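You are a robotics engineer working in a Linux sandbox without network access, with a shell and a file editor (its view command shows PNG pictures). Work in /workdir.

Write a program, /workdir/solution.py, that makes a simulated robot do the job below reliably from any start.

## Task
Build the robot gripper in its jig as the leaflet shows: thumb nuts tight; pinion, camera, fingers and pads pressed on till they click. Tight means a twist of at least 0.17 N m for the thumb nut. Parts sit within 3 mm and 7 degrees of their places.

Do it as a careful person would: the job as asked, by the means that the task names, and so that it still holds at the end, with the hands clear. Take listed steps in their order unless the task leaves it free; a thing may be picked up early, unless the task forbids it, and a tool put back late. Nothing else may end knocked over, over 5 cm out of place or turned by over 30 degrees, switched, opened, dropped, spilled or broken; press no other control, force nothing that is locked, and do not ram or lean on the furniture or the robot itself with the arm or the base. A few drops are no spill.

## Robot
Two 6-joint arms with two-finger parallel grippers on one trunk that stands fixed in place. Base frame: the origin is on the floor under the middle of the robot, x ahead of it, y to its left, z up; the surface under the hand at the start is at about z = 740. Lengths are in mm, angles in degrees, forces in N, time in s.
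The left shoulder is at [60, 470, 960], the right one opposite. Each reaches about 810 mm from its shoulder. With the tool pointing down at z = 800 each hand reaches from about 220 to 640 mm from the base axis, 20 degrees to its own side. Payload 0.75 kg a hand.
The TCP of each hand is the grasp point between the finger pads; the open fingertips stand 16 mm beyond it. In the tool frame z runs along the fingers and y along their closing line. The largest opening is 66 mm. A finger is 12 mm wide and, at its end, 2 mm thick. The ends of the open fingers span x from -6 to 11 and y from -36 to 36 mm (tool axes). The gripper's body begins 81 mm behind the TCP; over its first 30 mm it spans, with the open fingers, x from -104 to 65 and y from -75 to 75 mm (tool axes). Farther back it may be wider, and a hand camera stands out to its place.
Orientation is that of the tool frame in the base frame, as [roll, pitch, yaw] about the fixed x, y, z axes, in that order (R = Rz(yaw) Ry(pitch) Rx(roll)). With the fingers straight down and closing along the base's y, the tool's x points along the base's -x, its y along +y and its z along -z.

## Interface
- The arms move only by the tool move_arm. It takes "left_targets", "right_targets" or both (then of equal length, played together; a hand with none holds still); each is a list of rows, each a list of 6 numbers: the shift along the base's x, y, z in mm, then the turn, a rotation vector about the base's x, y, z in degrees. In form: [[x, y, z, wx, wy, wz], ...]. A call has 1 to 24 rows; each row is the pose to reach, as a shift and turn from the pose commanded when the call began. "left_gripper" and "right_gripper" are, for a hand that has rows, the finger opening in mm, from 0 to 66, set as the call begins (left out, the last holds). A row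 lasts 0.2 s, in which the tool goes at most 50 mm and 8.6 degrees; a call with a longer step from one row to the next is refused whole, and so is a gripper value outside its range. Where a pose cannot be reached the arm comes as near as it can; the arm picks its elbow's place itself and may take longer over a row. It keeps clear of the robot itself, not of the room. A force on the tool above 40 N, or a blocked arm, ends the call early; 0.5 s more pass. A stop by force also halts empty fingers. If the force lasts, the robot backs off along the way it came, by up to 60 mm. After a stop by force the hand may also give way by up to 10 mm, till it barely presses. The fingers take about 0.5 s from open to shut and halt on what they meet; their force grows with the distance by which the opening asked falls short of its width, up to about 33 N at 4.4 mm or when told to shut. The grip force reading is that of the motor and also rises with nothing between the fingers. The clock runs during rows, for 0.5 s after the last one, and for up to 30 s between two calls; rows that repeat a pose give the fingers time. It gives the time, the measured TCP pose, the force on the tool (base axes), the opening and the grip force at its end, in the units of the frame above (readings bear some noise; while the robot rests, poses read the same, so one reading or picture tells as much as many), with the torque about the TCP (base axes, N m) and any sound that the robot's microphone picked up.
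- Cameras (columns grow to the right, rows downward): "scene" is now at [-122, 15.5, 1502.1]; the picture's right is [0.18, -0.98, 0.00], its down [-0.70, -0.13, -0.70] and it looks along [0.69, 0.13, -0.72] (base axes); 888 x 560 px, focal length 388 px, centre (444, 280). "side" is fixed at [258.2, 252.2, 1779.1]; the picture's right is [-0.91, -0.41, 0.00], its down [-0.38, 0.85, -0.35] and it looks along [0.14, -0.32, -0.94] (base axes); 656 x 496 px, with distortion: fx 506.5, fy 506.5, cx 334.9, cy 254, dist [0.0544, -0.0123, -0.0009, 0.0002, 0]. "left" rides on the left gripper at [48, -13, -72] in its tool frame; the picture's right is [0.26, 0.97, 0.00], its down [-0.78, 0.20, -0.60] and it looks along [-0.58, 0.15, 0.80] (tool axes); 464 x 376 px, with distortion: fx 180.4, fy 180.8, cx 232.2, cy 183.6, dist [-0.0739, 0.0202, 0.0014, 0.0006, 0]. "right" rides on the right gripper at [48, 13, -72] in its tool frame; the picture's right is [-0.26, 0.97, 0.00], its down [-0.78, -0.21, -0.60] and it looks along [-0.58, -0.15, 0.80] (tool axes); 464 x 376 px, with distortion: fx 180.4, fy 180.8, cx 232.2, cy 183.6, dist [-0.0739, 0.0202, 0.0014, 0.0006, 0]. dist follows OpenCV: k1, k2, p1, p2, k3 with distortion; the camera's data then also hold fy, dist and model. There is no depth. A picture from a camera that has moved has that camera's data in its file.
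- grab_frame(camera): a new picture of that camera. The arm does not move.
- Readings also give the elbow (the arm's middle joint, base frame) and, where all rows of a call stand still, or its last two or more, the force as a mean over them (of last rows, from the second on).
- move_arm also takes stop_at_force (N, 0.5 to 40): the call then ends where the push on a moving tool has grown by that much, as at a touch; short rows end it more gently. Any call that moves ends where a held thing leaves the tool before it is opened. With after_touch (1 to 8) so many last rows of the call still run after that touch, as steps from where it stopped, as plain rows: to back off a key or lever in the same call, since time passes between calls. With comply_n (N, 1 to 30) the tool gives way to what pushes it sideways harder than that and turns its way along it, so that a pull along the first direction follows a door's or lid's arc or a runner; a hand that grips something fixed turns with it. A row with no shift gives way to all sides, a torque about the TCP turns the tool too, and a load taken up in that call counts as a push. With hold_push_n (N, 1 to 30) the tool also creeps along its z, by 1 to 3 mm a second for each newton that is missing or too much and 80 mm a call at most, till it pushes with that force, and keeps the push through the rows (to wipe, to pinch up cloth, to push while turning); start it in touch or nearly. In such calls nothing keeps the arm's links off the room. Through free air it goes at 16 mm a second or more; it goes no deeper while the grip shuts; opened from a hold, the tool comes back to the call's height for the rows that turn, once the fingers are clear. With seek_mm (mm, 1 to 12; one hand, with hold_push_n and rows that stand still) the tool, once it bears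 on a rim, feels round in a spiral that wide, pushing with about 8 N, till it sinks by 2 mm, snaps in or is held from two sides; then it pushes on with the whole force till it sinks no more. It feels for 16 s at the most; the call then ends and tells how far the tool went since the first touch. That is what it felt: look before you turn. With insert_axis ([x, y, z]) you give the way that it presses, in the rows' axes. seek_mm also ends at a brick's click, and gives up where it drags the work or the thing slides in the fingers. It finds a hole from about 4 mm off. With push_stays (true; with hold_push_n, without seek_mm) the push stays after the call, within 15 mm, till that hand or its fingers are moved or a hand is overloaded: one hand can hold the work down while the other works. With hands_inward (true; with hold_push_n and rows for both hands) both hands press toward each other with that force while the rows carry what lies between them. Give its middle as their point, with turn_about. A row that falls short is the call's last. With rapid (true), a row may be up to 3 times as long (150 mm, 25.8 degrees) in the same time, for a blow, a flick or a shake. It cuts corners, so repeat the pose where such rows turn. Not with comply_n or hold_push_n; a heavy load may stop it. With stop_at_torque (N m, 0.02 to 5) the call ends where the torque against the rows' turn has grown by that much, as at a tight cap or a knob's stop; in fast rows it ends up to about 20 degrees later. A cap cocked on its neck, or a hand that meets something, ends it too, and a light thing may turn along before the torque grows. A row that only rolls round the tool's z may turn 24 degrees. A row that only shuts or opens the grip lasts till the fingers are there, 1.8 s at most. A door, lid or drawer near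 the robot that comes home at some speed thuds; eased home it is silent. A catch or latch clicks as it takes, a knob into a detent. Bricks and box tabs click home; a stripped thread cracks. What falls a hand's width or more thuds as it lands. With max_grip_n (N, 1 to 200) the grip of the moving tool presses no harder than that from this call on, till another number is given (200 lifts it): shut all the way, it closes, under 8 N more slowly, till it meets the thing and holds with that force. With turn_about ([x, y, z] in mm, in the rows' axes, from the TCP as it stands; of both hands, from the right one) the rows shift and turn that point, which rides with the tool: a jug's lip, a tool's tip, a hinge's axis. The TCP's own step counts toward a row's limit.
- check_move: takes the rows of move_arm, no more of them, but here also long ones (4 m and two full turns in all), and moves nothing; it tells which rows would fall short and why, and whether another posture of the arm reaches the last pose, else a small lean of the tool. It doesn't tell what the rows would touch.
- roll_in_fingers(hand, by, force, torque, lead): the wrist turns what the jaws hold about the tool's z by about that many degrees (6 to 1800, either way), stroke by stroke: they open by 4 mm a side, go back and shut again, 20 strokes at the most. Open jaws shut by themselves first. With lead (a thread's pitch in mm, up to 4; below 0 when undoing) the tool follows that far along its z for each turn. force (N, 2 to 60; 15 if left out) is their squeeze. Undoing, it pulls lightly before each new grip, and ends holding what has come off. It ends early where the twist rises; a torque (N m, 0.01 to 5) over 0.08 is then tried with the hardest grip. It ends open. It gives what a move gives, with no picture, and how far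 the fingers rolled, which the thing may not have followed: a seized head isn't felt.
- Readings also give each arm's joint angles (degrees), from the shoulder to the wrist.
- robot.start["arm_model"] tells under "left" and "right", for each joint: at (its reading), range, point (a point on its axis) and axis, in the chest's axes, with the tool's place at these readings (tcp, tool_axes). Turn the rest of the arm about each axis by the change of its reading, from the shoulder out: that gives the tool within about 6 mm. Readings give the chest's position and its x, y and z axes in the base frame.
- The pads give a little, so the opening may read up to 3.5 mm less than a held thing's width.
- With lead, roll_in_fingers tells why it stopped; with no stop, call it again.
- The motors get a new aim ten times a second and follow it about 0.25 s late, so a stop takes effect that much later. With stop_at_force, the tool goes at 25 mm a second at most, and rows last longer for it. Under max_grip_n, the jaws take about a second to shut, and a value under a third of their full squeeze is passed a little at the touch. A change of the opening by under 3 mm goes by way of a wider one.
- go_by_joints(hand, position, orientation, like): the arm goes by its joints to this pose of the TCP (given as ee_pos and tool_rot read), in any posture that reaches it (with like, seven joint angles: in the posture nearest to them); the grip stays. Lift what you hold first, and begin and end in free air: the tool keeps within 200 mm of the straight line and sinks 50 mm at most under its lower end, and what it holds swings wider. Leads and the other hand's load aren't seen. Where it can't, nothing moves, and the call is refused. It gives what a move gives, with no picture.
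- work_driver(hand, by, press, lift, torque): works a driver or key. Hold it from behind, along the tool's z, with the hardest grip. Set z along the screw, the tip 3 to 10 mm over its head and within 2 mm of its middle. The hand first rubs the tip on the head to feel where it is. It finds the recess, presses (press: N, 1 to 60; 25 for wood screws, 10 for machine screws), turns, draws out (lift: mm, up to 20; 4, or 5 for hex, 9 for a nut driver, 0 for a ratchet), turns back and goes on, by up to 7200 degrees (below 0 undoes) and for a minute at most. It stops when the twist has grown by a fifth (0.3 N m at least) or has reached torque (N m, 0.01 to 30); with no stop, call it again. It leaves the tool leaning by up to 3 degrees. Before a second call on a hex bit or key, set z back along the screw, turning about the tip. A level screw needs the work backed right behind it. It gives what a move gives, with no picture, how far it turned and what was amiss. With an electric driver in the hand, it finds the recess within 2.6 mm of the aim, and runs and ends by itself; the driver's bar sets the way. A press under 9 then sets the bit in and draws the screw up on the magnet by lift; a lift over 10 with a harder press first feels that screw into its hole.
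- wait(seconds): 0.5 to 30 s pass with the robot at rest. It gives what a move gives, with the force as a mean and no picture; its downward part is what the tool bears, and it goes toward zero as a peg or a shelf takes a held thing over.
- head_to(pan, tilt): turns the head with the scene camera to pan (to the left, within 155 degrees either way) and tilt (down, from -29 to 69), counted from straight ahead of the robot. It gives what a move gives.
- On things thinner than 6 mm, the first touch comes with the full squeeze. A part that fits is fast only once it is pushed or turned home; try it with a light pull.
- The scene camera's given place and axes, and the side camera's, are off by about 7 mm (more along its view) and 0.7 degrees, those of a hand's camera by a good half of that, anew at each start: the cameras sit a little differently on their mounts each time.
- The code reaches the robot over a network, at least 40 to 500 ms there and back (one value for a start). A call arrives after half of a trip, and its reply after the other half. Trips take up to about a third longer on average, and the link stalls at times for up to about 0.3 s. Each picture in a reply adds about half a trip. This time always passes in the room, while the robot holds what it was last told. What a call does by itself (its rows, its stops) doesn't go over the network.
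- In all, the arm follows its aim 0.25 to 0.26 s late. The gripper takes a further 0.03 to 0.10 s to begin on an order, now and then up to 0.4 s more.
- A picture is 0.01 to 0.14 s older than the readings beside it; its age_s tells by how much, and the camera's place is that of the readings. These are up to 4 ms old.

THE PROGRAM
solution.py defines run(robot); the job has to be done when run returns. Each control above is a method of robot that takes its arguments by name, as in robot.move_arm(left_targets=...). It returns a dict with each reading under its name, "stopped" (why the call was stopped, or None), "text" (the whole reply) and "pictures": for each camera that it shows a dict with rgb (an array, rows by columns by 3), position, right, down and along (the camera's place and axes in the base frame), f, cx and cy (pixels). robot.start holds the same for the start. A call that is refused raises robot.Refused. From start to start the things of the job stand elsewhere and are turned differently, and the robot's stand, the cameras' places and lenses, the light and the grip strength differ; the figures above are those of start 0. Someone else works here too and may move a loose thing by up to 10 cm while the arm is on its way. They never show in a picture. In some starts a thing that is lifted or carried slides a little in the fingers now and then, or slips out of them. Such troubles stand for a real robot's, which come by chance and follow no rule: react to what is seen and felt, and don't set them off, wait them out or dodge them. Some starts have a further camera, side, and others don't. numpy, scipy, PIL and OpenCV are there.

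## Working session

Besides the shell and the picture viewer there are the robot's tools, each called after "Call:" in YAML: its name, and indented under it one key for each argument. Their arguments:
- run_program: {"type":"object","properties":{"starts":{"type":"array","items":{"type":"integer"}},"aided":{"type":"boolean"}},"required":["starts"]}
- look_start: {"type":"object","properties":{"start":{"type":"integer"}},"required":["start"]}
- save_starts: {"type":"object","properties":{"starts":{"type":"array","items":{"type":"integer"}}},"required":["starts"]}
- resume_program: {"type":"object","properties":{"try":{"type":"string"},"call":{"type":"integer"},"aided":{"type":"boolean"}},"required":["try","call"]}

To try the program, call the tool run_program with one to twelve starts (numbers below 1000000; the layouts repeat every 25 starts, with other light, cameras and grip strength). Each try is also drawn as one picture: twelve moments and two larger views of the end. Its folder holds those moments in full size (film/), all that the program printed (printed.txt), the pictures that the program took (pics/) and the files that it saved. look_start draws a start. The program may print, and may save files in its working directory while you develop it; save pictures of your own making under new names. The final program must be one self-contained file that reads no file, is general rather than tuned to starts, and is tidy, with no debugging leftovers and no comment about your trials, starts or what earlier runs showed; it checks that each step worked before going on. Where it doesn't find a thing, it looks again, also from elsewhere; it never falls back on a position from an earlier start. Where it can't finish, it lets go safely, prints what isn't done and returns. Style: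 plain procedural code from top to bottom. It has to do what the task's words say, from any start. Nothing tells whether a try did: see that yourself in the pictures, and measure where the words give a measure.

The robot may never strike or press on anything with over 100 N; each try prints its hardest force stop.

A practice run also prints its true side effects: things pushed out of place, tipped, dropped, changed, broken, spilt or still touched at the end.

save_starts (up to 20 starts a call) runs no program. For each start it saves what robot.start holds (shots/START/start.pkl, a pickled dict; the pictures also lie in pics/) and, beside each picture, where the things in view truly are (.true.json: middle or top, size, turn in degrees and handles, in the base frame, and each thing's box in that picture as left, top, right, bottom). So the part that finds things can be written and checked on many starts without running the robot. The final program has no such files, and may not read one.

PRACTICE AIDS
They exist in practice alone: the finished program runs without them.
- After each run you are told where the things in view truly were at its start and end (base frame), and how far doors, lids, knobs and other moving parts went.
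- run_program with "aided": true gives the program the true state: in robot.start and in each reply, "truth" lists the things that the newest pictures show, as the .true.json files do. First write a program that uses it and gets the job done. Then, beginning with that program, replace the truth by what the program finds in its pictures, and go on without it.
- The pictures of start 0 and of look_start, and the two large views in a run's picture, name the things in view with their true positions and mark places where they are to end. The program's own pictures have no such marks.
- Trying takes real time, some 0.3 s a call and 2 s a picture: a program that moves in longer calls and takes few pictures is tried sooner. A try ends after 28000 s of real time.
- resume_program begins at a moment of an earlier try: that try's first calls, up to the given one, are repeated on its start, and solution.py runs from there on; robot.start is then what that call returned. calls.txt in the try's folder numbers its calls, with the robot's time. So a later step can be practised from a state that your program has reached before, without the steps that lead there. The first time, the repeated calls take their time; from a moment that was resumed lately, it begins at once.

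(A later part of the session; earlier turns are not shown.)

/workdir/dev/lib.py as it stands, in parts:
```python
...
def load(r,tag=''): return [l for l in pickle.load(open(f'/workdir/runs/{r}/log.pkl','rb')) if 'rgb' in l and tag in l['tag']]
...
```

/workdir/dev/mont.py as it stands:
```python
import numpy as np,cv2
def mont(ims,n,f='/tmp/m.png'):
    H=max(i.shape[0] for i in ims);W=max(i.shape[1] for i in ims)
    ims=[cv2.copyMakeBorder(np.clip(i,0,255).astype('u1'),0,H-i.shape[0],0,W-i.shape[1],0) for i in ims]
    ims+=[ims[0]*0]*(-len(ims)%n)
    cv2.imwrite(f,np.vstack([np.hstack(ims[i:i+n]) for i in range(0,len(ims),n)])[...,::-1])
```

View /tmp/m.png

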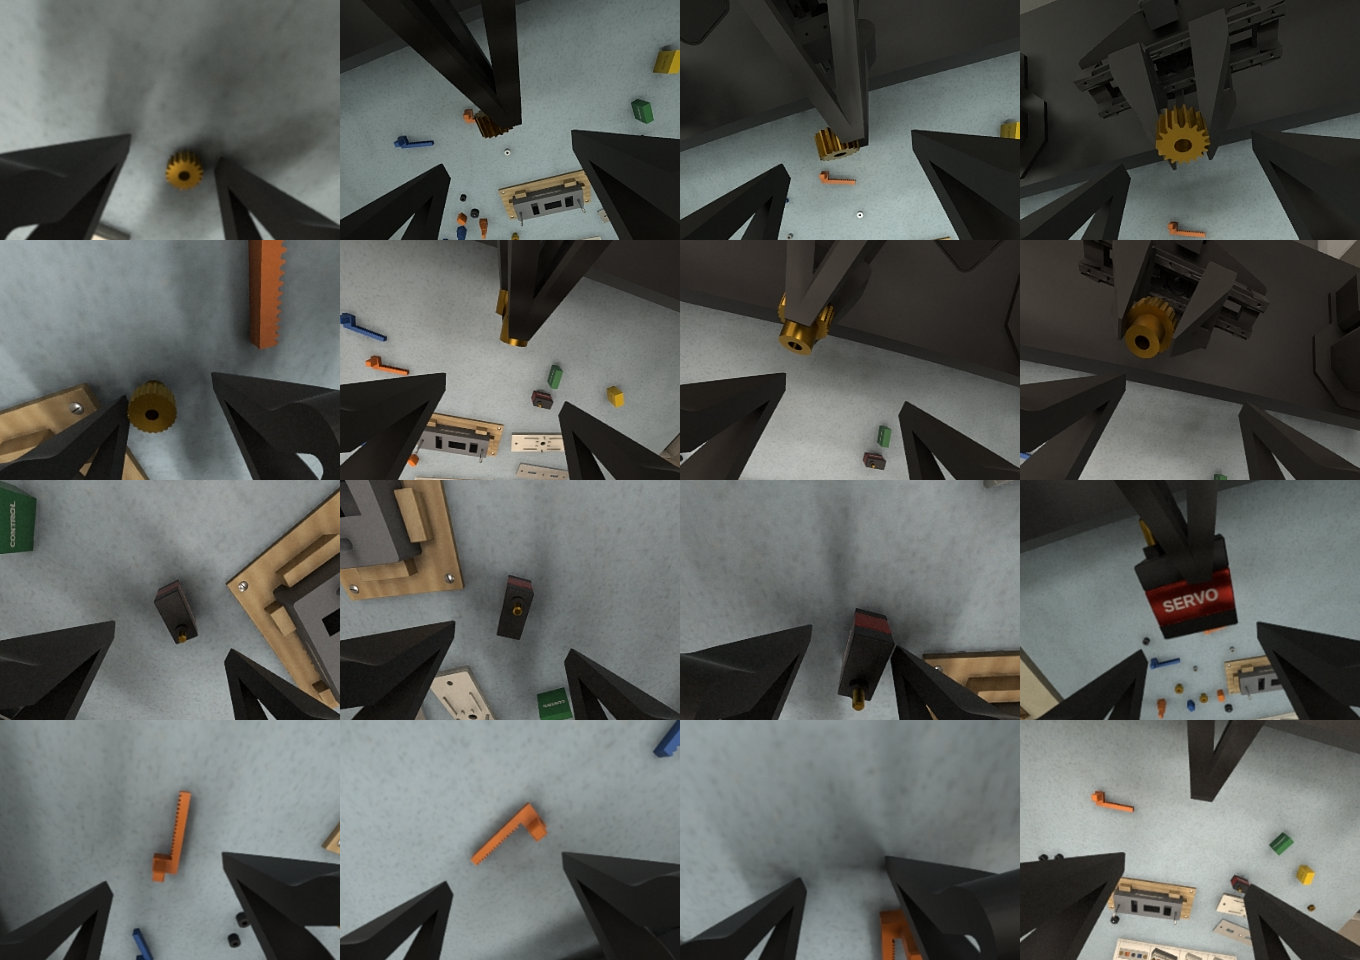

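```bash
cd /workdir && ls -la dev dev/src && ls runs | head -50
```

```text
dev:
total 3188
drwxr-xr-x 4 agent agent    4096 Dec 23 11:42 .
drwxr-xr-x 7 agent agent    4096 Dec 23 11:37 ..
drwxr-xr-x 2 agent agent    4096 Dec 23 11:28 __pycache__
-rw-r--r-- 1 agent agent    1888 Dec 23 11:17 base0.py
-rw-r--r-- 1 agent agent    2826 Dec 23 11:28 base1.py
-rw-r--r-- 1 agent agent     606 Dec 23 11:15 cam.py
-rw-r--r-- 1 agent agent    1909 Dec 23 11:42 fitm.py
-rw-r--r-- 1 agent agent    1108 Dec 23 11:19 kin0.py
-rw-r--r-- 1 agent agent   58817 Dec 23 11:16 layouts.pkl
-rw-r--r-- 1 agent agent 3156260 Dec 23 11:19 leaflet.png
-rw-r--r-- 1 agent agent    1732 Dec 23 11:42 lib.py
-rw-r--r-- 1 agent agent     353 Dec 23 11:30 mont.py
drwxr-xr-x 2 agent agent    4096 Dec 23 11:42 src

dev/src:
total 24
drwxr-xr-x 2 agent agent 4096 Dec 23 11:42 .
drwxr-xr-x 4 agent agent 4096 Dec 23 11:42 ..
-rw-r--r-- 1 agent agent 6596 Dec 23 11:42 a_geom.py
-rw-r--r-- 1 agent agent 5564 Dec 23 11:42 c_vision.py
003_start0
004_start0
005_start0
005_start1
005_start2
005_start4
006_start0
006_start1
006_start15
006_start2
006_start21
006_start3
006_start5
006_start7
007_start0
007_start2
008_start0
008_start1
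008_start21
008_start3
008_start5
008_start7
009_start7
010_start0
010_start1
010_start21
010_start3
010_start5
```

```bash
cd /workdir && cat dev/src/a_geom.py dev/src/c_vision.py dev/lib.py dev/fitm.py
```

```text
"""Builds the robot gripper in its jig, step by step as the leaflet shows."""
import itertools

import cv2
import numpy as np
from scipy.spatial import ConvexHull
from scipy.spatial.transform import Rotation

# ---------------------------------------------------------------- poses

UP = np.array([0.0, 0.0, 1.0])
DEG = np.pi / 180


def unit(v):
    return v / (np.linalg.norm(v, axis=-1, keepdims=True) + 1e-12)


def dot(a, b):
    return np.einsum("...i,...i->...", a, b)


def turn(x, y, z):
    """Rotation matrix of a rotation vector in degrees."""
    return cv2.Rodrigues(np.array([x, y, z], float) * DEG)[0]


def turn_vector(R):
    return Rotation.from_matrix(R).as_rotvec(degrees=True)


def frame(position=(0, 0, 0), R=np.eye(3)):
    T = np.eye(4)
    T[:3, :3], T[:3, 3] = R, position
    return T


def standing(x, y, z, yaw=0.0):
    return frame((x, y, z), turn(0, 0, yaw))


def inverse(T):
    return frame(-T[:3, :3].T @ T[:3, 3], T[:3, :3].T)


def apply(T, points):
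    return np.asarray(points, float) @ T[:3, :3].T + T[:3, 3]


def raised(T, height):
    return frame(T[:3, 3] + height * UP, T[:3, :3])


def nudged(T, step):
    """T after a shift and a turn about its own origin, both in base axes."""
    return frame(T[:3, 3] + step[:3], turn(*step[3:]) @ T[:3, :3])


def offset(A, B):
    """The step that takes pose A to pose B."""
    return np.r_[B[:3, 3] - A[:3, 3], turn_vector(B[:3, :3] @ A[:3, :3].T)]


def yaw_of(T):
    return np.arctan2(T[1, 0] - T[0, 1], T[0, 0] + T[1, 1]) / DEG


def tilt_of(T):
    return np.arccos(np.clip(T[2, 2], -1, 1)) / DEG


def wrap(angle, period=360.0):
    return (angle + period / 2) % period - period / 2


# ---------------------------------------------------------------- shapes made of convex solids

def rect(x0, x1, y0, y1, z):
    return np.array([[x0, y0, z], [x1, y0, z], [x1, y1, z], [x0, y1, z]], float)


def ring(radius, z, x=0.0, y=0.0, sides=16):
    a = (np.arange(sides) + 0.5) * 2 * np.pi / sides
    radius = radius * 2 / (1 + np.cos(np.pi / sides))
    return np.c_[x + radius * np.cos(a), y + radius * np.sin(a), np.full(sides, float(z))]


def box(stuff, x0, x1, y0, y1, z0, z1, fillet=0.0):
    return stuff, np.vstack([rect(x0, x1, y0, y1, z0), rect(x0, x1, y0, y1, z1)]), fillet


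def lathe(stuff, profile, x=0.0, y=0.0):
    sides = 20 if max(r for r, _ in profile) > 5 else 12
    return stuff, np.vstack([ring(r, z, x, y, sides) for r, z in profile]), 0.0


def faces_and_edges(points):
    hull = ConvexHull(points)
    planes, face = [], []
    for equation in hull.equations:
        same = [k for k, plane in enumerate(planes) if plane[:3] @ equation[:3] > 0.99999]
        face.append(same[0] if same else len(planes))
        if not same:
            planes.append(equation)
    edges = [(*sorted(set(hull.simplices[i]) & set(hull.simplices[j])), planes[face[i]][:3], planes[face[j]][:3])
             for i, around in enumerate(hull.neighbors) for j in around if face[i] < face[j]]
    return np.array(planes), edges


def gaps(shape, points):
    """Distance of points from each solid of a shape, below zero inside."""
    return np.maximum.reduceat(points @ shape["planes"][:, :3].T + shape["planes"][:, 3], shape["first"], axis=1)


def make_shape(solids, rims=(), spacing=2.0):
    """Planes and edge samples of convex solids; rims are outlines of holes in faces that look up."""
    planes, edges, corners = [], [], []
    for number, (_, points, fillet) in enumerate(solids):
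        own_planes, own_edges = faces_and_edges(points)
        planes.append(own_planes)
        edges += [(len(corners) + a, len(corners) + b, n, m, fillet, number) for a, b, n, m in own_edges]
        corners += list(points)
    for rim in rims:
        edges += [(len(corners) + k, len(corners) + (k + 1) % len(rim), UP, UP, 0.0, -1) for k in range(len(rim))]
        corners += list(rim)
    corners, samples = np.array(corners), []
    for edge in edges:
        length = np.linalg.norm(corners[edge[0]] - corners[edge[1]])
        count = max(1, round(length / (spacing if length > 45 else min(spacing, 2.5))))
        samples += [(*edge, (k + 0.5) / count, length / count) for k in range(count)]
    a, b, n, m, fillet, owner, share, length = map(np.array, zip(*samples))
    middle = (corners.min(0) + corners.max(0)) / 2
    shape = {"planes": np.vstack(planes), "first": np.cumsum([0] + [len(p) for p in planes[:-1]]),
             "solids": solids, "corners": corners, "middle": middle,
             "radius": np.linalg.norm(corners - middle, axis=1).max()}
    at = corners[a] + share[:, None] * (corners[b] - corners[a])
    along = unit(corners[b] - corners[a])

    # An edge along which two solids of one stuff lie flush does not show.
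    a_round = (np.arange(8) + 0.5) * np.pi / 4
    probes = at[:, None] + 0.15 * (np.cos(a_round)[:, None] * n[:, None]
                                   + np.sin(a_round)[:, None] * np.cross(along, n)[:, None])
    inside = (gaps(shape, probes.reshape(-1, 3)) < 0).reshape(len(at), 8, -1)
    stuffs = np.array([solid[0] for solid in solids])
    alike = (inside & (stuffs[owner][:, None] == stuffs)[:, None]).any(2).sum(1)
    shared = inside.any(1).sum(1) > 1
    keep = (owner < 0) | ~((shared & (alike == 4)) | inside.any(2).all(1))
    smooth = (owner >= 0) & (dot(n, m) > 0.85)
    fields = dict(at=at, along=along, n=n, m=m, fillet=fillet * ~shared, smooth=smooth, length=length,
                  owner=owner, a=a, b=b, share=share)
    shape["edges"] = {key: value[keep] for key, value in fields.items()}
    return shape


def cast(shape, T, eye, targets, grow=0.0):
    """Where rays from eye through targets enter a shape, as a share of the way there, and which solid."""
    origin = (eye - T[:3, 3]) @ T[:3, :3]
    rays = (targets - eye) @ T[:3, :3]
    share, which = np.full(len(rays), np.inf), np.zeros(len(rays), int)
    towards = shape["middle"] - origin
    near = towards @ towards - np.maximum(unit(rays) @ towards, 0) ** 2 < (shape["radius"] + abs(grow)) ** 2
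    if near.any():
        normals = shape["planes"][:, :3]
        height = (normals @ origin + shape["planes"][:, 3] - grow).astype(np.float32)[:, None]
        slope = (normals @ rays[near].T + 1e-9).astype(np.float32)
        t = -height / slope
        enter = np.maximum.reduceat(np.where(slope < 0, t, -np.inf), shape["first"])
        leave = np.minimum.reduceat(np.where(slope > 0, t, np.inf), shape["first"])
        enter[(enter > leave) | (enter < 0)] = np.inf
        share[near], which[near] = enter.min(0), enter.argmin(0)
    return share, which


# ---------------------------------------------------------------- pictures

def make_view(picture):
    """A picture with its lens, its camera's pose and its brightness and hue channels."""
    axes = np.array([picture["right"], picture["down"], picture["along"]], float).T
    rgb = np.ascontiguousarray(picture["rgb"])
    return {"rgb": rgb, "T": frame(picture["position"], Rotation.from_matrix(axes).as_matrix()),
            "f": np.array([picture["f"], picture.get("fy", picture["f"])], float),
            "c": np.array([picture["cx"], picture["cy"]], float) - PIXEL_SHIFT,
            "dist": np.array(picture.get("dist", np.zeros(5)), float),
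            "soft": cv2.GaussianBlur(rgb.astype(np.float32), (0, 0), 0.6)}


PIXEL_SHIFT = 0.5


def project(view, points):
    """Pixels and depths of points."""
    local = (points - view["T"][:3, 3]) @ view["T"][:3, :3]
    depth = np.maximum(local[..., 2], 1.0)
    x, y = np.clip(local[..., 0] / depth, -3, 3), np.clip(local[..., 1] / depth, -3, 3)
    k1, k2, p1, p2, _ = view["dist"]
    r = np.minimum(x * x + y * y, 4.0)
    gain = 1 + r * (k1 + r * k2)
    bent = np.stack([x * gain + 2 * p1 * x * y + p2 * (r + 2 * x * x),
                     y * gain + p1 * (r + 2 * y * y) + 2 * p2 * x * y], -1)
    return bent * view["f"] + view["c"], depth


def sight_lines(view, pixels):
    bent = (np.asarray(pixels, float).reshape(-1, 1, 2) - view["c"]) / view["f"]
    flat = cv2.undistortPoints(bent, np.eye(3), view["dist"]).reshape(-1, 2)
    return np.c_[flat, np.ones(len(flat))] @ view["T"][:3, :3].T


def on_level(view, pixels, z):
    lines, eye = sight_lines(view, pixels), view["T"][:3, 3]
    return eye + lines * ((z - eye[2]) / np.minimum(lines[:, 2:], -1e-3))


def in_picture(view, pixels, border=3):
    rows, columns = view["rgb"].shape[:2]
    return (pixels >= border).all(-1) & (pixels[..., 0] < columns - 1 - border) & (pixels[..., 1] < rows - 1 - border)


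def sample(image, pixels):
    pixels = pixels.astype(np.float32)
    return cv2.remap(image, pixels[..., 0], pixels[..., 1], cv2.INTER_LINEAR, borderMode=cv2.BORDER_REPLICATE)


def unhidden(view, points, bodies):
    eye = view["T"][:3, 3]
    limit = 1 - 0.6 / np.linalg.norm(points - eye, axis=1)
    free = np.ones(len(points), bool)
    for body in bodies:
        if free.any():
            free[free] = cast(body["shape"], body["T"], eye, points[free], body.get("halo", -0.08))[0] > limit[free]
    return free


def pixel_slopes(view, points, pixels):
    """How the pixels of points move per millimetre along each base axis."""
    return (project(view, points[:, None] + 0.01 * np.eye(3))[0] - pixels[:, None]) / 0.01


def outline(view, body, bodies):
    """The edge samples of a body that a view shows."""
    edges, T = body["shape"]["edges"], body["T"]
    sight = unit(apply(inverse(T), view["T"][:3, 3]) - edges["at"])
    face_n, face_m = dot(edges["n"], sight), dot(edges["m"], sight)
    contour = (face_n > 0) != (face_m > 0)
    index = np.flatnonzero(contour | (~edges["smooth"] & (np.minimum(face_n, face_m) > 0.1)))
    n, m, along = edges["n"][index], edges["m"][index], edges["along"][index]
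    side = unit(np.cross(along, sight[index]))
    side *= np.where(dot(side, n + m) < 0, -1, 1)[:, None]
    bulge = np.where(contour[index, None], side, unit(n + m)) - (n + m) / (1 + dot(n, m))[:, None]
    points = apply(T, edges["at"][index] + edges["fillet"][index, None] * bulge)
    pixels, depth = project(view, points)
    keep = in_picture(view, pixels) & (depth > 15)
    keep[keep] = unhidden(view, apply(T, edges["at"][index[keep]]), bodies)
    index, points, pixels = index[keep], points[keep], pixels[keep]
    slopes = pixel_slopes(view, points, pixels)
    tangent = np.einsum("ni,nij->nj", along[keep] @ T[:3, :3].T, slopes)
    normal = unit(tangent)[:, ::-1] * [1, -1]
    normal *= np.where(dot(normal, np.einsum("ni,nij->nj", side[keep] @ T[:3, :3].T, slopes)) < 0, -1, 1)[:, None]
    return {"index": index, "points": points, "pixels": pixels, "normal": normal, "slopes": slopes,
            "length": np.linalg.norm(tangent, axis=1) * edges["length"][index], "contour": contour[index]}


def find_edges(view, line, reach):
    """For each sample: how far along its normal the picture has an edge, and how clear that is."""
    steps = np.arange(-reach - 1.5, reach + 1.6, 0.5)
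    tangent = line["normal"][:, ::-1] * [1, -1] * np.clip(line["length"] / 3, 0.7, 2.0)[:, None]
    across = line["pixels"][:, None] + steps[:, None] * line["normal"][:, None]
    colours = sum(sample(view["soft"], across + k * tangent[:, None]) for k in (-1, 0, 1)) / 3
    slope = np.linalg.norm(colours[:, 2:] - colours[:, :-2], axis=2)
    slope = (slope[:, 2:] + 2 * slope[:, 1:-1] + slope[:, :-2]) / 4
    before, here, after = slope[:, :-2], slope[:, 1:-1], slope[:, 2:]
    noise = 3.0 + 0.025 * colours.mean((1, 2))[:, None]
    clear = here ** 2 / (here ** 2 + noise ** 2)
    merit = ((here >= before) & (here > after)) * clear * here ** 0.4 * np.exp(-0.8 * (steps[3:-3] / reach) ** 2)
    best = np.arange(len(merit)), merit.argmax(1)
    bend = np.minimum(before[best] - 2 * here[best] + after[best], -1e-6)
    found = steps[3:-3][best[1]] + np.clip(0.25 * (before[best] - after[best]) / bend, -0.25, 0.25)
    return found, (merit[best] > 0) * clear[best] ** 2


def lever(points, pivot, slopes):
    """Pixel motion per step (mm, degrees) of a pose that carries the points."""
    return np.concatenate([slopes, np.cross((points - pivot)[:, :, None], slopes, axis=1) * DEG], axis=1)


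import os,glob,pickle,sys
os.environ.setdefault('OPENBLAS_NUM_THREADS','1')
for _f in sorted(glob.glob('/workdir/dev/src/*.py')): exec(compile(open(_f).read(),_f,'exec'))
from mont import mont
np.set_printoptions(precision=2,suppress=True,linewidth=200)
def load(r,tag=''): return [l for l in pickle.load(open(f'/workdir/runs/{r}/log.pkl','rb')) if 'rgb' in l and tag in l['tag']]
def overlay(view,show,bodies=None,k=3,crop=None,gain=1.,pad=12):
    L=[outline(view,b,bodies or show) for b in show]
    H,W=view['rgb'].shape[:2]
    if crop=='auto' and len(L[0]['pixels']):
        P=L[0]['pixels'];lo=np.maximum(P.min(0)-pad,0).astype(int);hi=np.minimum(P.max(0)+pad,[W,H]).astype(int);crop=(*lo,*hi);k=k/max(hi-lo)
    elif crop=='auto':crop=None;k=k/W
    x0,y0,x1,y1=crop or (0,0,W,H)
    im=cv2.resize(np.clip(255*(view['rgb'][y0:y1,x0:x1]/255.)**(1/gain),0,255).astype('u1'),None,fx=k,fy=k,interpolation=cv2.INTER_CUBIC)
    for l,c in zip(L,itertools.cycle([(0,255,0),(255,0,255),(0,255,255),(255,0,0)])):
        for p,n,s in zip(l['pixels'],l['normal'],l['length']):
            t=np.array([n[1],-n[0]])*s*.25;a,b=[tuple((((p+d-[x0,y0]+.5)*k-.5)*16).astype(int)) for d in (t,-t)]
            cv2.line(im,a,b,c,1,cv2.LINE_AA,4)
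    return im
def grid(im,x0,y0,x1,y1,k,step=10,gain=1.):
    o=cv2.resize((255*(im[y0:y1,x0:x1]/255.)**(1/gain)).astype('u1'),None,fx=k,fy=k,interpolation=cv2.INTER_CUBIC)
    for x in range(-(-x0//step)*step,x1,step):
        X=int((x-x0+.5)*k);cv2.line(o,(X,0),(X,6),(255,0,0));cv2.putText(o,str(x),(X-10,17),0,.35,(255,0,0))
    for y in range(-(-y0//step)*step,y1,step):
        Y=int((y-y0+.5)*k);cv2.line(o,(0,Y),(6,Y),(255,0,0));cv2.putText(o,str(y),(8,Y+4),0,.35,(255,0,0))
    return o
from lib import *
def bundle(build,P,free,items,reaches=(6,4,3,2,2,1.5,1.5),psig=2.,verbose=True):
    """items: dict(view,T,sig[,others]); every item has own object pose; shared params"""
    P0=dict(P)
    for it in items: it.setdefault('T0',it['T'].copy())
    for reach in reaches:
        sh=make_shape(*build(P));V=lambda P:np.vstack([s[1] for s in build(P)[0]]+list(build(P)[1]))
        D=[(V({**P,k:P[k]+.01})-V(P))/.01 for k in free];n=len(free);N=n+6*len(items)
        A=np.zeros((N,N));g=np.zeros(N);A[:n,:n]=np.eye(n)/psig**2;g[:n]=[(P0[k]-P[k])/psig**2 for k in free];rs=[]
        for i,it in enumerate(items):
            b={'shape':sh,'T':it['T']};it['body']=b;l=outline(it['view'],b,[b]+it.get('others',[]))
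            ix=np.r_[np.arange(n),n+6*i+np.arange(6)].astype(int);s=np.array(it['sig'],float)
            A[ix[n:],ix[n:]]+=1/s**2;g[ix[n:]]+=offset(it['T'],it['T0'])/s**2
            if len(l['index'])<5:rs.append(9);continue
            d,c=find_edges(it['view'],l,reach);e=sh['edges'];k=l['index'];gr=np.einsum('nij,nj->ni',l['slopes'],l['normal'])
            Jp=[dot(gr,x[e['a'][k]]*(1-e['share'][k,None])+x[e['b'][k]]*e['share'][k,None]) for x in D]
            J=np.column_stack(Jp+[np.einsum('nij,nj->ni',lever(l['points'],it['T'][:3,3],l['slopes']),l['normal'])])
            w=c*np.minimum(l['length']/3,1)/(1+(d/(reach/4))**2)/.5**2
            A[np.ix_(ix,ix)]+=J.T@(J*w[:,None]);g[ix]+=J.T@(w*d);rs.append(np.median(abs(d[c>.3])) if (c>.3).any() else 9)
        x=np.linalg.solve(A,g)
        for j,k in enumerate(free):P[k]+=x[j]
        for i,it in enumerate(items):it['T']=nudged(it['T'],x[n+6*i:n+6*i+6]);it['body']['T']=it['T'];it['res']=rs[i]
    sd=np.sqrt(np.diag(np.linalg.inv(A)))
    if verbose:print(' '.join(f'{k}={P[k]:.2f}'+(f'({sd[j]:.1f})' if sd[j]>.15 else '') for j,k in enumerate(free)),'\nres',np.percentile(rs,[0,50,80,100]),len(rs))
    return P
```

```bash
cd /workdir && cat dev/kin0.py dev/base1.py dev/mont.py solution.py
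```

```text
import numpy as np
from scipy.spatial.transform import Rotation as Rot
SH={'left':np.array([60,470,960.]),'right':np.array([60,-470,960.])}
UP=np.hypot(300,59.55);BEND=np.arctan2(59.55,300);FORE=300.;TOOL=199.744
def Rz(a): c,s=np.cos(a),np.sin(a);return np.array([[c,-s,0],[s,c,0],[0,0,1.]])
def Ry(a): c,s=np.cos(a),np.sin(a);return np.array([[c,0,s],[0,1,0],[-s,0,c]])
def fk(h,q,jac=False):
    q=np.radians(q);A=Rz(q[0]);e=SH[h]+A@Ry(q[1]+BEND)[:,2]*UP;B=A@Ry(q[1]+q[2]);w=e+B[:,2]*FORE
    C=B@Rz(q[3]);R=C@Ry(q[4])@Rz(q[5]);p=w+R[:,2]*TOOL
    if not jac:return p,R
    ax=np.array([[0,0,1],A[:,1],A[:,1],B[:,2],C[:,1],R[:,2]]);o=np.array([SH[h],SH[h],e,w,w,w])
    return np.vstack([np.cross(ax,p-o).T,ax.T])
def ik(h,p,R):
    w=p-R[:,2]*TOOL-SH[h];d=np.linalg.norm(w)
    if d>UP+FORE:return None
    a=np.arctan2(w[1],w[0]);b=np.arccos((d*d-UP*UP-FORE*FORE)/(2*UP*FORE))
    s=np.arctan2(np.hypot(w[0],w[1]),w[2])-np.arctan2(FORE*np.sin(b),UP+FORE*np.cos(b))
    M=(Rz(a)@Ry(s+b)).T@R
    return np.degrees([a,s-BEND,b+BEND,np.arctan2(M[1,2],M[0,2]),np.arccos(M[2,2]),np.arctan2(M[2,1],-M[2,0])])
import numpy as np, cv2, pickle, time, os, sys
sys.path.insert(0,'/workdir/dev')
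from kin0 import *
from base0 import rv,vr,DOWN,pose,lean,azim,clip
S={};LOG=[]
LF=open('log.txt','w')
def log(*a): print(*a,file=LF,flush=True)
np.set_printoptions(precision=2,suppress=True,linewidth=200)
def ikn(h,p,R,near):
    q=ik(h,np.array(p,float),R)
    if q is None:return None
    b=q.copy();b[3]-=180*np.sign(b[3]);b[5]-=180*np.sign(b[5]);b[4]*=-1
    return min((q,b),key=lambda x:abs(x[3]-near[3]))
def init(robot):
    S['robot']=robot;S['r']=robot.start
    for h in('left','right'): S[h]=ik(h,*pose(robot.start,h))
    for s in range(25):
        if np.abs(np.array(pickle.load(open(f'/workdir/shots/{s}/start.pkl','rb'))['right_ee_pos'])-robot.start['right_ee_pos']).max()<1:return s
def movej(h,q,grip=None,hold=0,n=1,**kw):
    q0=S[h];n=int(max(n,np.ceil((np.abs(q-q0)*[2,1.6,1.3,1,1,1]).sum()/8)))
    if n+hold>24:
        movej(h,(q0+q)/2,grip);return movej(h,q,grip,hold,**kw)
    p0,R0=fk(h,q0);rows=[]
    for i in range(n+hold):
        p,R=fk(h,q0+(q-q0)*min(1,(i+1)/n));rows.append(np.r_[p-p0,vr(R@R0.T)].tolist())
    a={h+'_targets':rows}
    if grip is not None:a[h+'_gripper']=grip
    r=S['robot'].move_arm(**a,**kw);S['r']=r;S[h]=q
    x,X=pose(r,h)
    log('move',h,p.round(1),'err',(x-p).round(1),vr(X@R.T).round(1),'F',r[h+'_force'],r[h+'_opening'],r[h+'_grasp_force'],r['stopped'],r['time_s'],[l for l in r['text'].split('\n') if not l.startswith(('left_','right_','chest','head','time')) and 'joints allow' not in l])
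    assert 'reach' not in r['text'] and not r['stopped'],r['stopped']
    return r
def move(h,p,R,grip=None,hold=0,**kw): return movej(h,ikn(h,p,R,np.zeros(6)),grip,hold,**kw)
def goto(h,p,R,grip=None,it=2):
    qt=ikn(h,p,R,np.zeros(6))
    for i in range(it):
        q=ikn(h,*pose(S['r'],h),S[h]);e=qt-q
        r=np.hypot(*(np.array(p)-SH[h])[:2])
        if i==0: qc=qt-np.array([0,(r-350)/250,.3,0,0,0])+np.sign(e)*[.15,.9,.5,0,0,0]
        else: qc=S[h]+e*[1,1,1,0,0,0]
        movej(h,qc,grip)
def snap(c,tag=''):
    r=S['robot'].grab_frame(camera=c)
    p=dict(r['pictures'][c]);p['tag']=tag;p['cam']=c
    p['r']={k:v for k,v in S['r'].items() if k!='pictures'};p['truth']=r.get('truth')
    p['cmd']=S.get(c)
    LOG.append(p);return p
def rec(h,tag):
    LOG.append({'tag':tag,'cam':h,'cmd':S[h],'r':{k:v for k,v in S['r'].items() if k not in('pictures','truth')},'wall':time.time()})
def done():
    pickle.dump(LOG,open('log.pkl','wb'))

def gbj(h,p,R):
    q=ikn(h,p,R,np.zeros(6));j=np.insert(q*([1]*6 if h=='right' else [-1,1,1,-1,1,-1]),2,0)
    S['r']=S['robot'].go_by_joints(hand=h,position=list(map(float,p)),orientation=Rot.from_matrix(R).as_euler('xyz',degrees=True).tolist(),like=j.tolist());S[h]=q
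    log('gbj',h,j,S['r'][h+'_joint angles'],S['r']['time_s'])
import numpy as np,cv2
def mont(ims,n,f='/tmp/m.png'):
    H=max(i.shape[0] for i in ims);W=max(i.shape[1] for i in ims)
    ims=[cv2.copyMakeBorder(np.clip(i,0,255).astype('u1'),0,H-i.shape[0],0,W-i.shape[1],0) for i in ims]
    ims+=[ims[0]*0]*(-len(ims)%n)
    cv2.imwrite(f,np.vstack([np.hstack(ims[i:i+n]) for i in range(0,len(ims),n)])[...,::-1])
import sys
sys.path.insert(0,'/workdir/dev')
from base1 import *
def show(h,name,c,yaw,gz,off):
    o='left' if h=='right' else 'right';sg=1 if h=='right' else -1
    c=np.array(c,float)
    def near(a): return (a-azim(h,c)+90)%180-90+azim(h,c)
    for a in (-110,0,110):
        R=lean(azim(h,c)+a,0);goto(h,clip(h,[c[0],c[1],835],R,585),R,66,1);snap(h,name+':table')
    R=lean(near(yaw),0)
    if 'slot' in name:return
    goto(h,[c[0],c[1],830],R,66 if 'deck' in name or 'slot' in name else 48,1);goto(h,[c[0],c[1],gz+15],R);snap(h,name+':pre');goto(h,[c[0],c[1],gz],R);snap(h,name+':at')
    movej(h,S[h],0,hold=4);snap(h,name+':shut');q=S[h]
    goto(h,[c[0],c[1],880],R,it=1);snap(h,name+':held')
    P=np.array([255,95*sg,1040.])
    move(h,P-[0,sg*150,0],lean(0,0));move(h,P-[0,sg*200,0],lean(0,89))
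    for ot,ht,rolls in ((0,90,(-40,0,-45,-90,-135,-180)[::-1][:-1]+(45,)),(-25,105,(0,-90)),(-45,120,(-90,0))):
        Ro=lean(0,ot);big=55 if 'deck' in name or 'slot' in name else 22 if 'rack' in name else 0
        if big>30 and ot<-30:break
        move(o,P-Ro@[32+big*.3,0,4+big],Ro,66)
        for ro in rolls:
            if big>30 and abs(ro)!=90:continue
            Rh=lean(0,ht,ro*sg);move(h,P-Rh[:,2]*off,Rh);snap(o,name+':show')
    snap(h,name+':held')
    move(o,[450,sg*300,1080],DOWN);move(o,[450,sg*600,1080],DOWN)
    move(h,P-[0,sg*150,0],lean(0,0));goto(h,[c[0],c[1],880],R,it=1);goto(h,[c[0],c[1],gz+15],R);goto(h,[c[0],c[1],gz],R);movej(h,S[h],66 if big>30 else 48,hold=3);goto(h,[c[0],c[1],880],R,it=1);move(h,[300,-sg*350,1000],DOWN)
def noise():
    h='right';R=lean(20,25);p=np.array([500,-130,860.])
    goto(h,p,R)
    for d in (.02,.1,.3,1,3):
        for i in range(12):
            move(h,p,R@rv([0,0,d*(i%2)]));rec(h,'rot%g'%d)
    q=S[h]
    for d in (.1,.5):
        for i in range(12):
            movej(h,q+[0,d*(i%2),0,0,0,0]);rec(h,'sh%g'%d)
    for i in range(12):
        movej(h,q+[0,.5*(i%2),0,0,0,0],hold=2);rec(h,'shhold')
    for i in range(12):
        movej(h,q+[0,.5*(i%2),0,0,0,0],n=6);rec(h,'shrows')
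    for i in range(12):
        move(h,p+[0,0,40*(i%2)],R);rec(h,'big%d'%(i%2))
def run(robot):
    s=init(robot)
    move('left',[300,350,1000],DOWN);move('right',[300,-350,1000],DOWN)
    T={}
    for t in robot.start['truth']:
        if t['name'] not in T or t['centre'][0]<T[t['name']]['centre'][0]:T[t['name']]=t
    J={'servo motor':('left',0,782,20),'motor controller':('left',90,778,20),'battery pack':('left',90,778,20),'guide deck':('left',0,757,12),'slotted cover':('left',0,756,12),'brass pinion':('left',0,758,14),
       'orange rack bar':('right',0,758,12),'blue rack bar':('right',0,758,12),'steel roller':('right',0,758,14),'cover spacer':('right',0,759,14),'thumb nut':('right',0,766,14),'palm camera':('right',0,760,14),'orange finger':('right',0,785,20)}
    jobs={0:['battery pack','steel roller'],1:['brass pinion','palm camera'],3:['servo motor','cover spacer'],5:['thumb nut','motor controller'],7:['orange finger','guide deck'],21:['orange rack bar','blue rack bar'],2:['slotted cover']}
    try:
        if s==2:noise()
        if s==99:show('right','orange pad',[563.3,-309.9,750],-90,770,18)
        for n in jobs.get(s,[]):
            h,dy,gz,off=J[n];show(h,n,T[n]['centre'],T[n]['yaw']+dy,gz,off)
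    except Exception as e: print(repr(e))
    finally: done()
```

View /workdir/dev/leaflet.png

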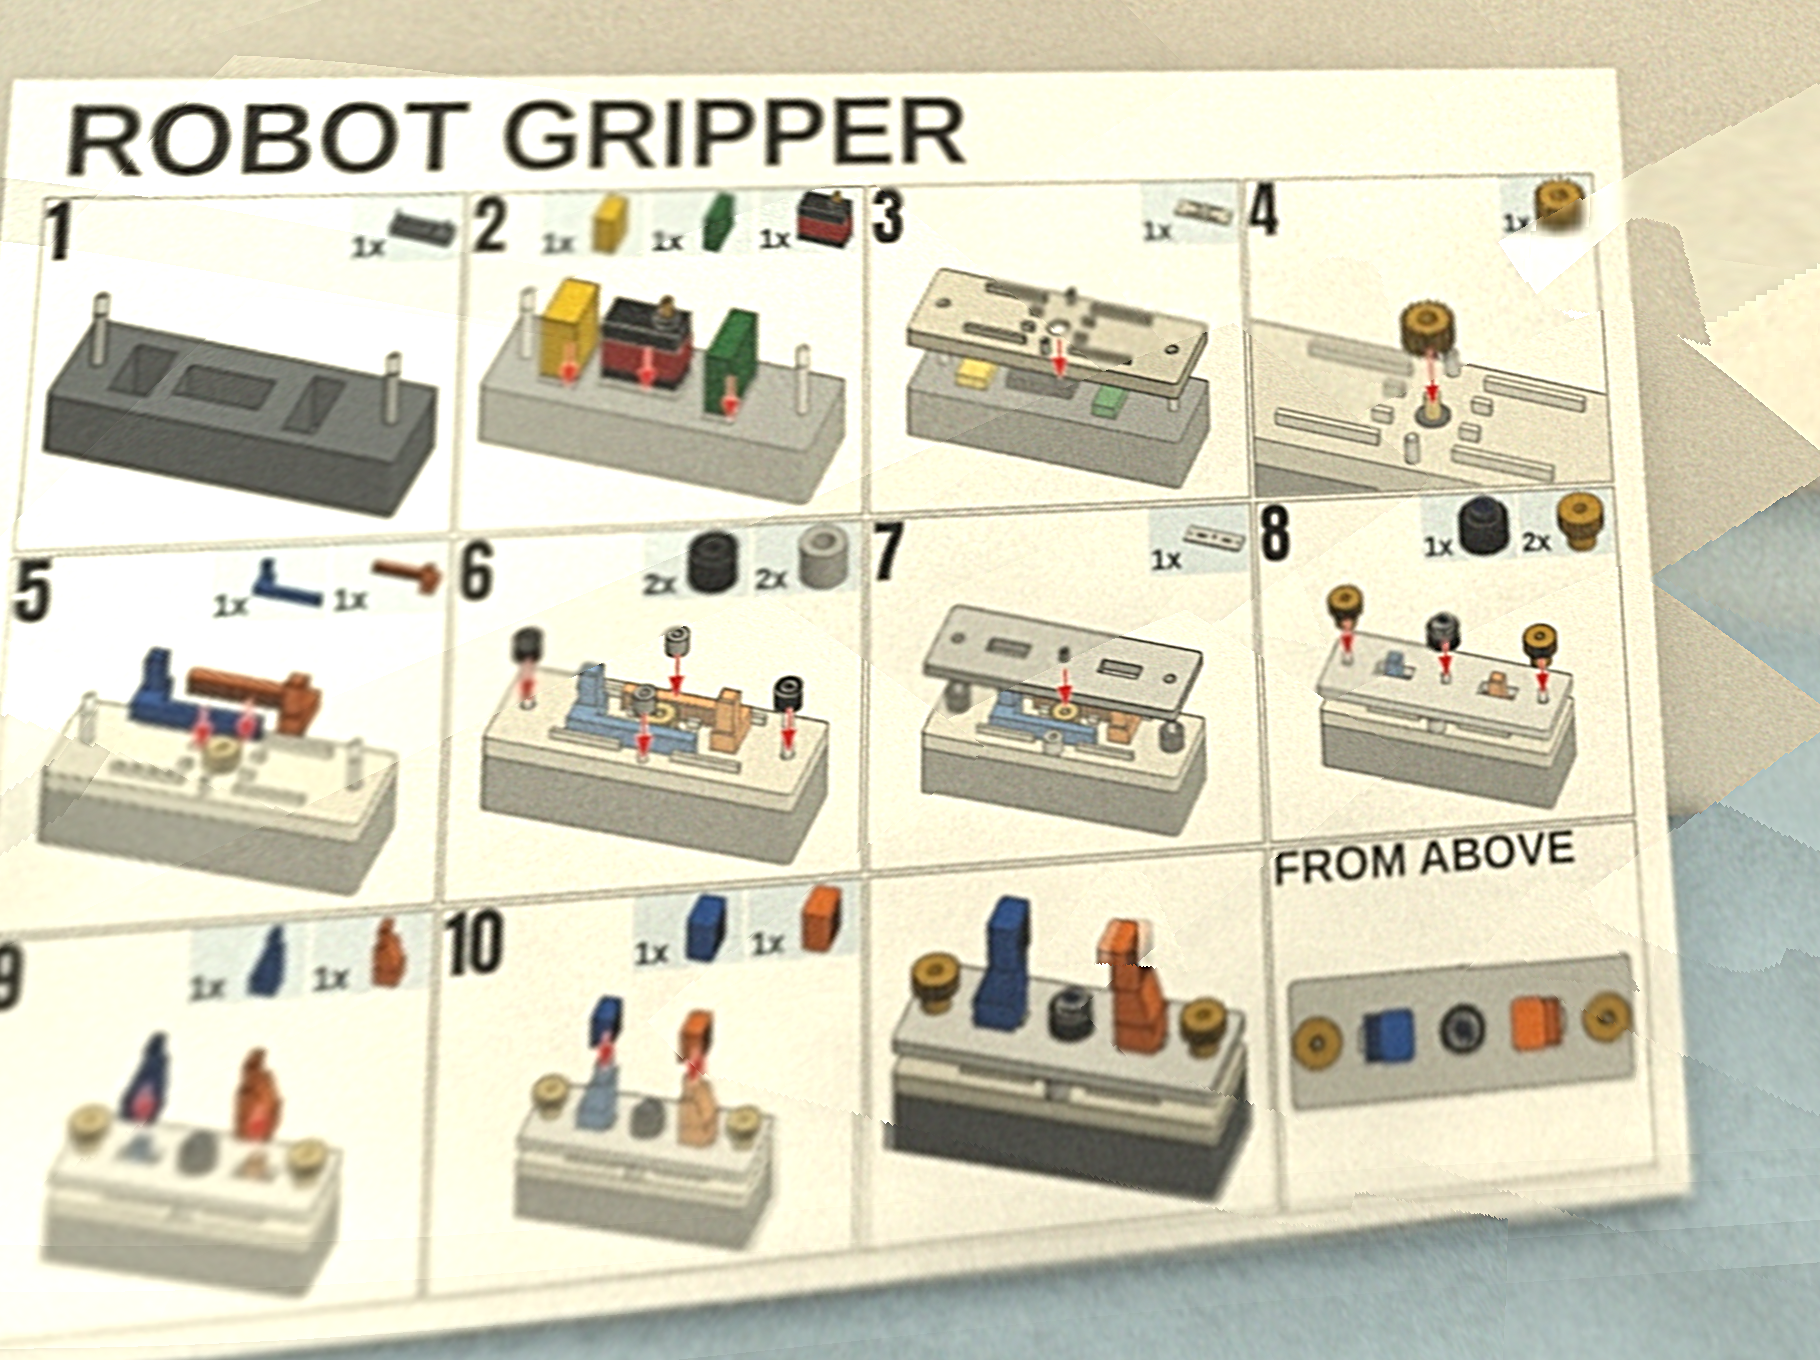

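```bash
cd /workdir/dev && cat > /tmp/t.py <<'E'
import sys;sys.path.insert(0,'/workdir/dev')
from lib import *
L=load('005_start0','jig');print(len(L),[ (l['tag'],l['cam']) for l in load('005_start0')])
mont([l['rgb'] for l in L[:12]],4)
L=load('003_start0');print([(l['tag'],l['cam']) for l in L])
E
python3 /tmp/t.py
```

```text
15 [('a', 'right'), ('b', 'right'), ('b', 'right'), ('b', 'right'), ('b', 'right'), ('b', 'right'), ('b', 'right'), ('b', 'right'), ('b', 'right'), ('b', 'right'), ('b', 'right'), ('b', 'right'), ('b', 'right'), ('b', 'right'), ('b', 'right'), ('b', 'right'), ('b', 'right'), ('b', 'right'), ('b', 'right'), ('b', 'right'), ('jig', 'right'), ('jig', 'right'), ('jig', 'right'), ('jig', 'right'), ('jig', 'right'), ('jig', 'right'), ('jig', 'right'), ('jig', 'right'), ('jig', 'right'), ('jig', 'right'), ('jig', 'right'), ('jig', 'right'), ('jig', 'right'), ('jig', 'right'), ('jig', 'right'), ('fing', 'right'), ('fing', 'right'), ('fing', 'right'), ('fing', 'right'), ('fing', 'right'), ('fing', 'right')]
[('leaf0_-290', 'right'), ('leaf0_-190', 'right'), ('leaf0_-90', 'right'), ('leaf0_10', 'right'), ('leaf1_10', 'right'), ('leaf1_-90', 'right'), ('leaf1_-190', 'right'), ('leaf1_-290', 'right'), ('leaf2_-290', 'right'), ('leaf2_-190', 'right'), ('leaf2_-90', 'right'), ('leaf2_10', 'right'), ('', 'scene'), ('', 'side')]
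```

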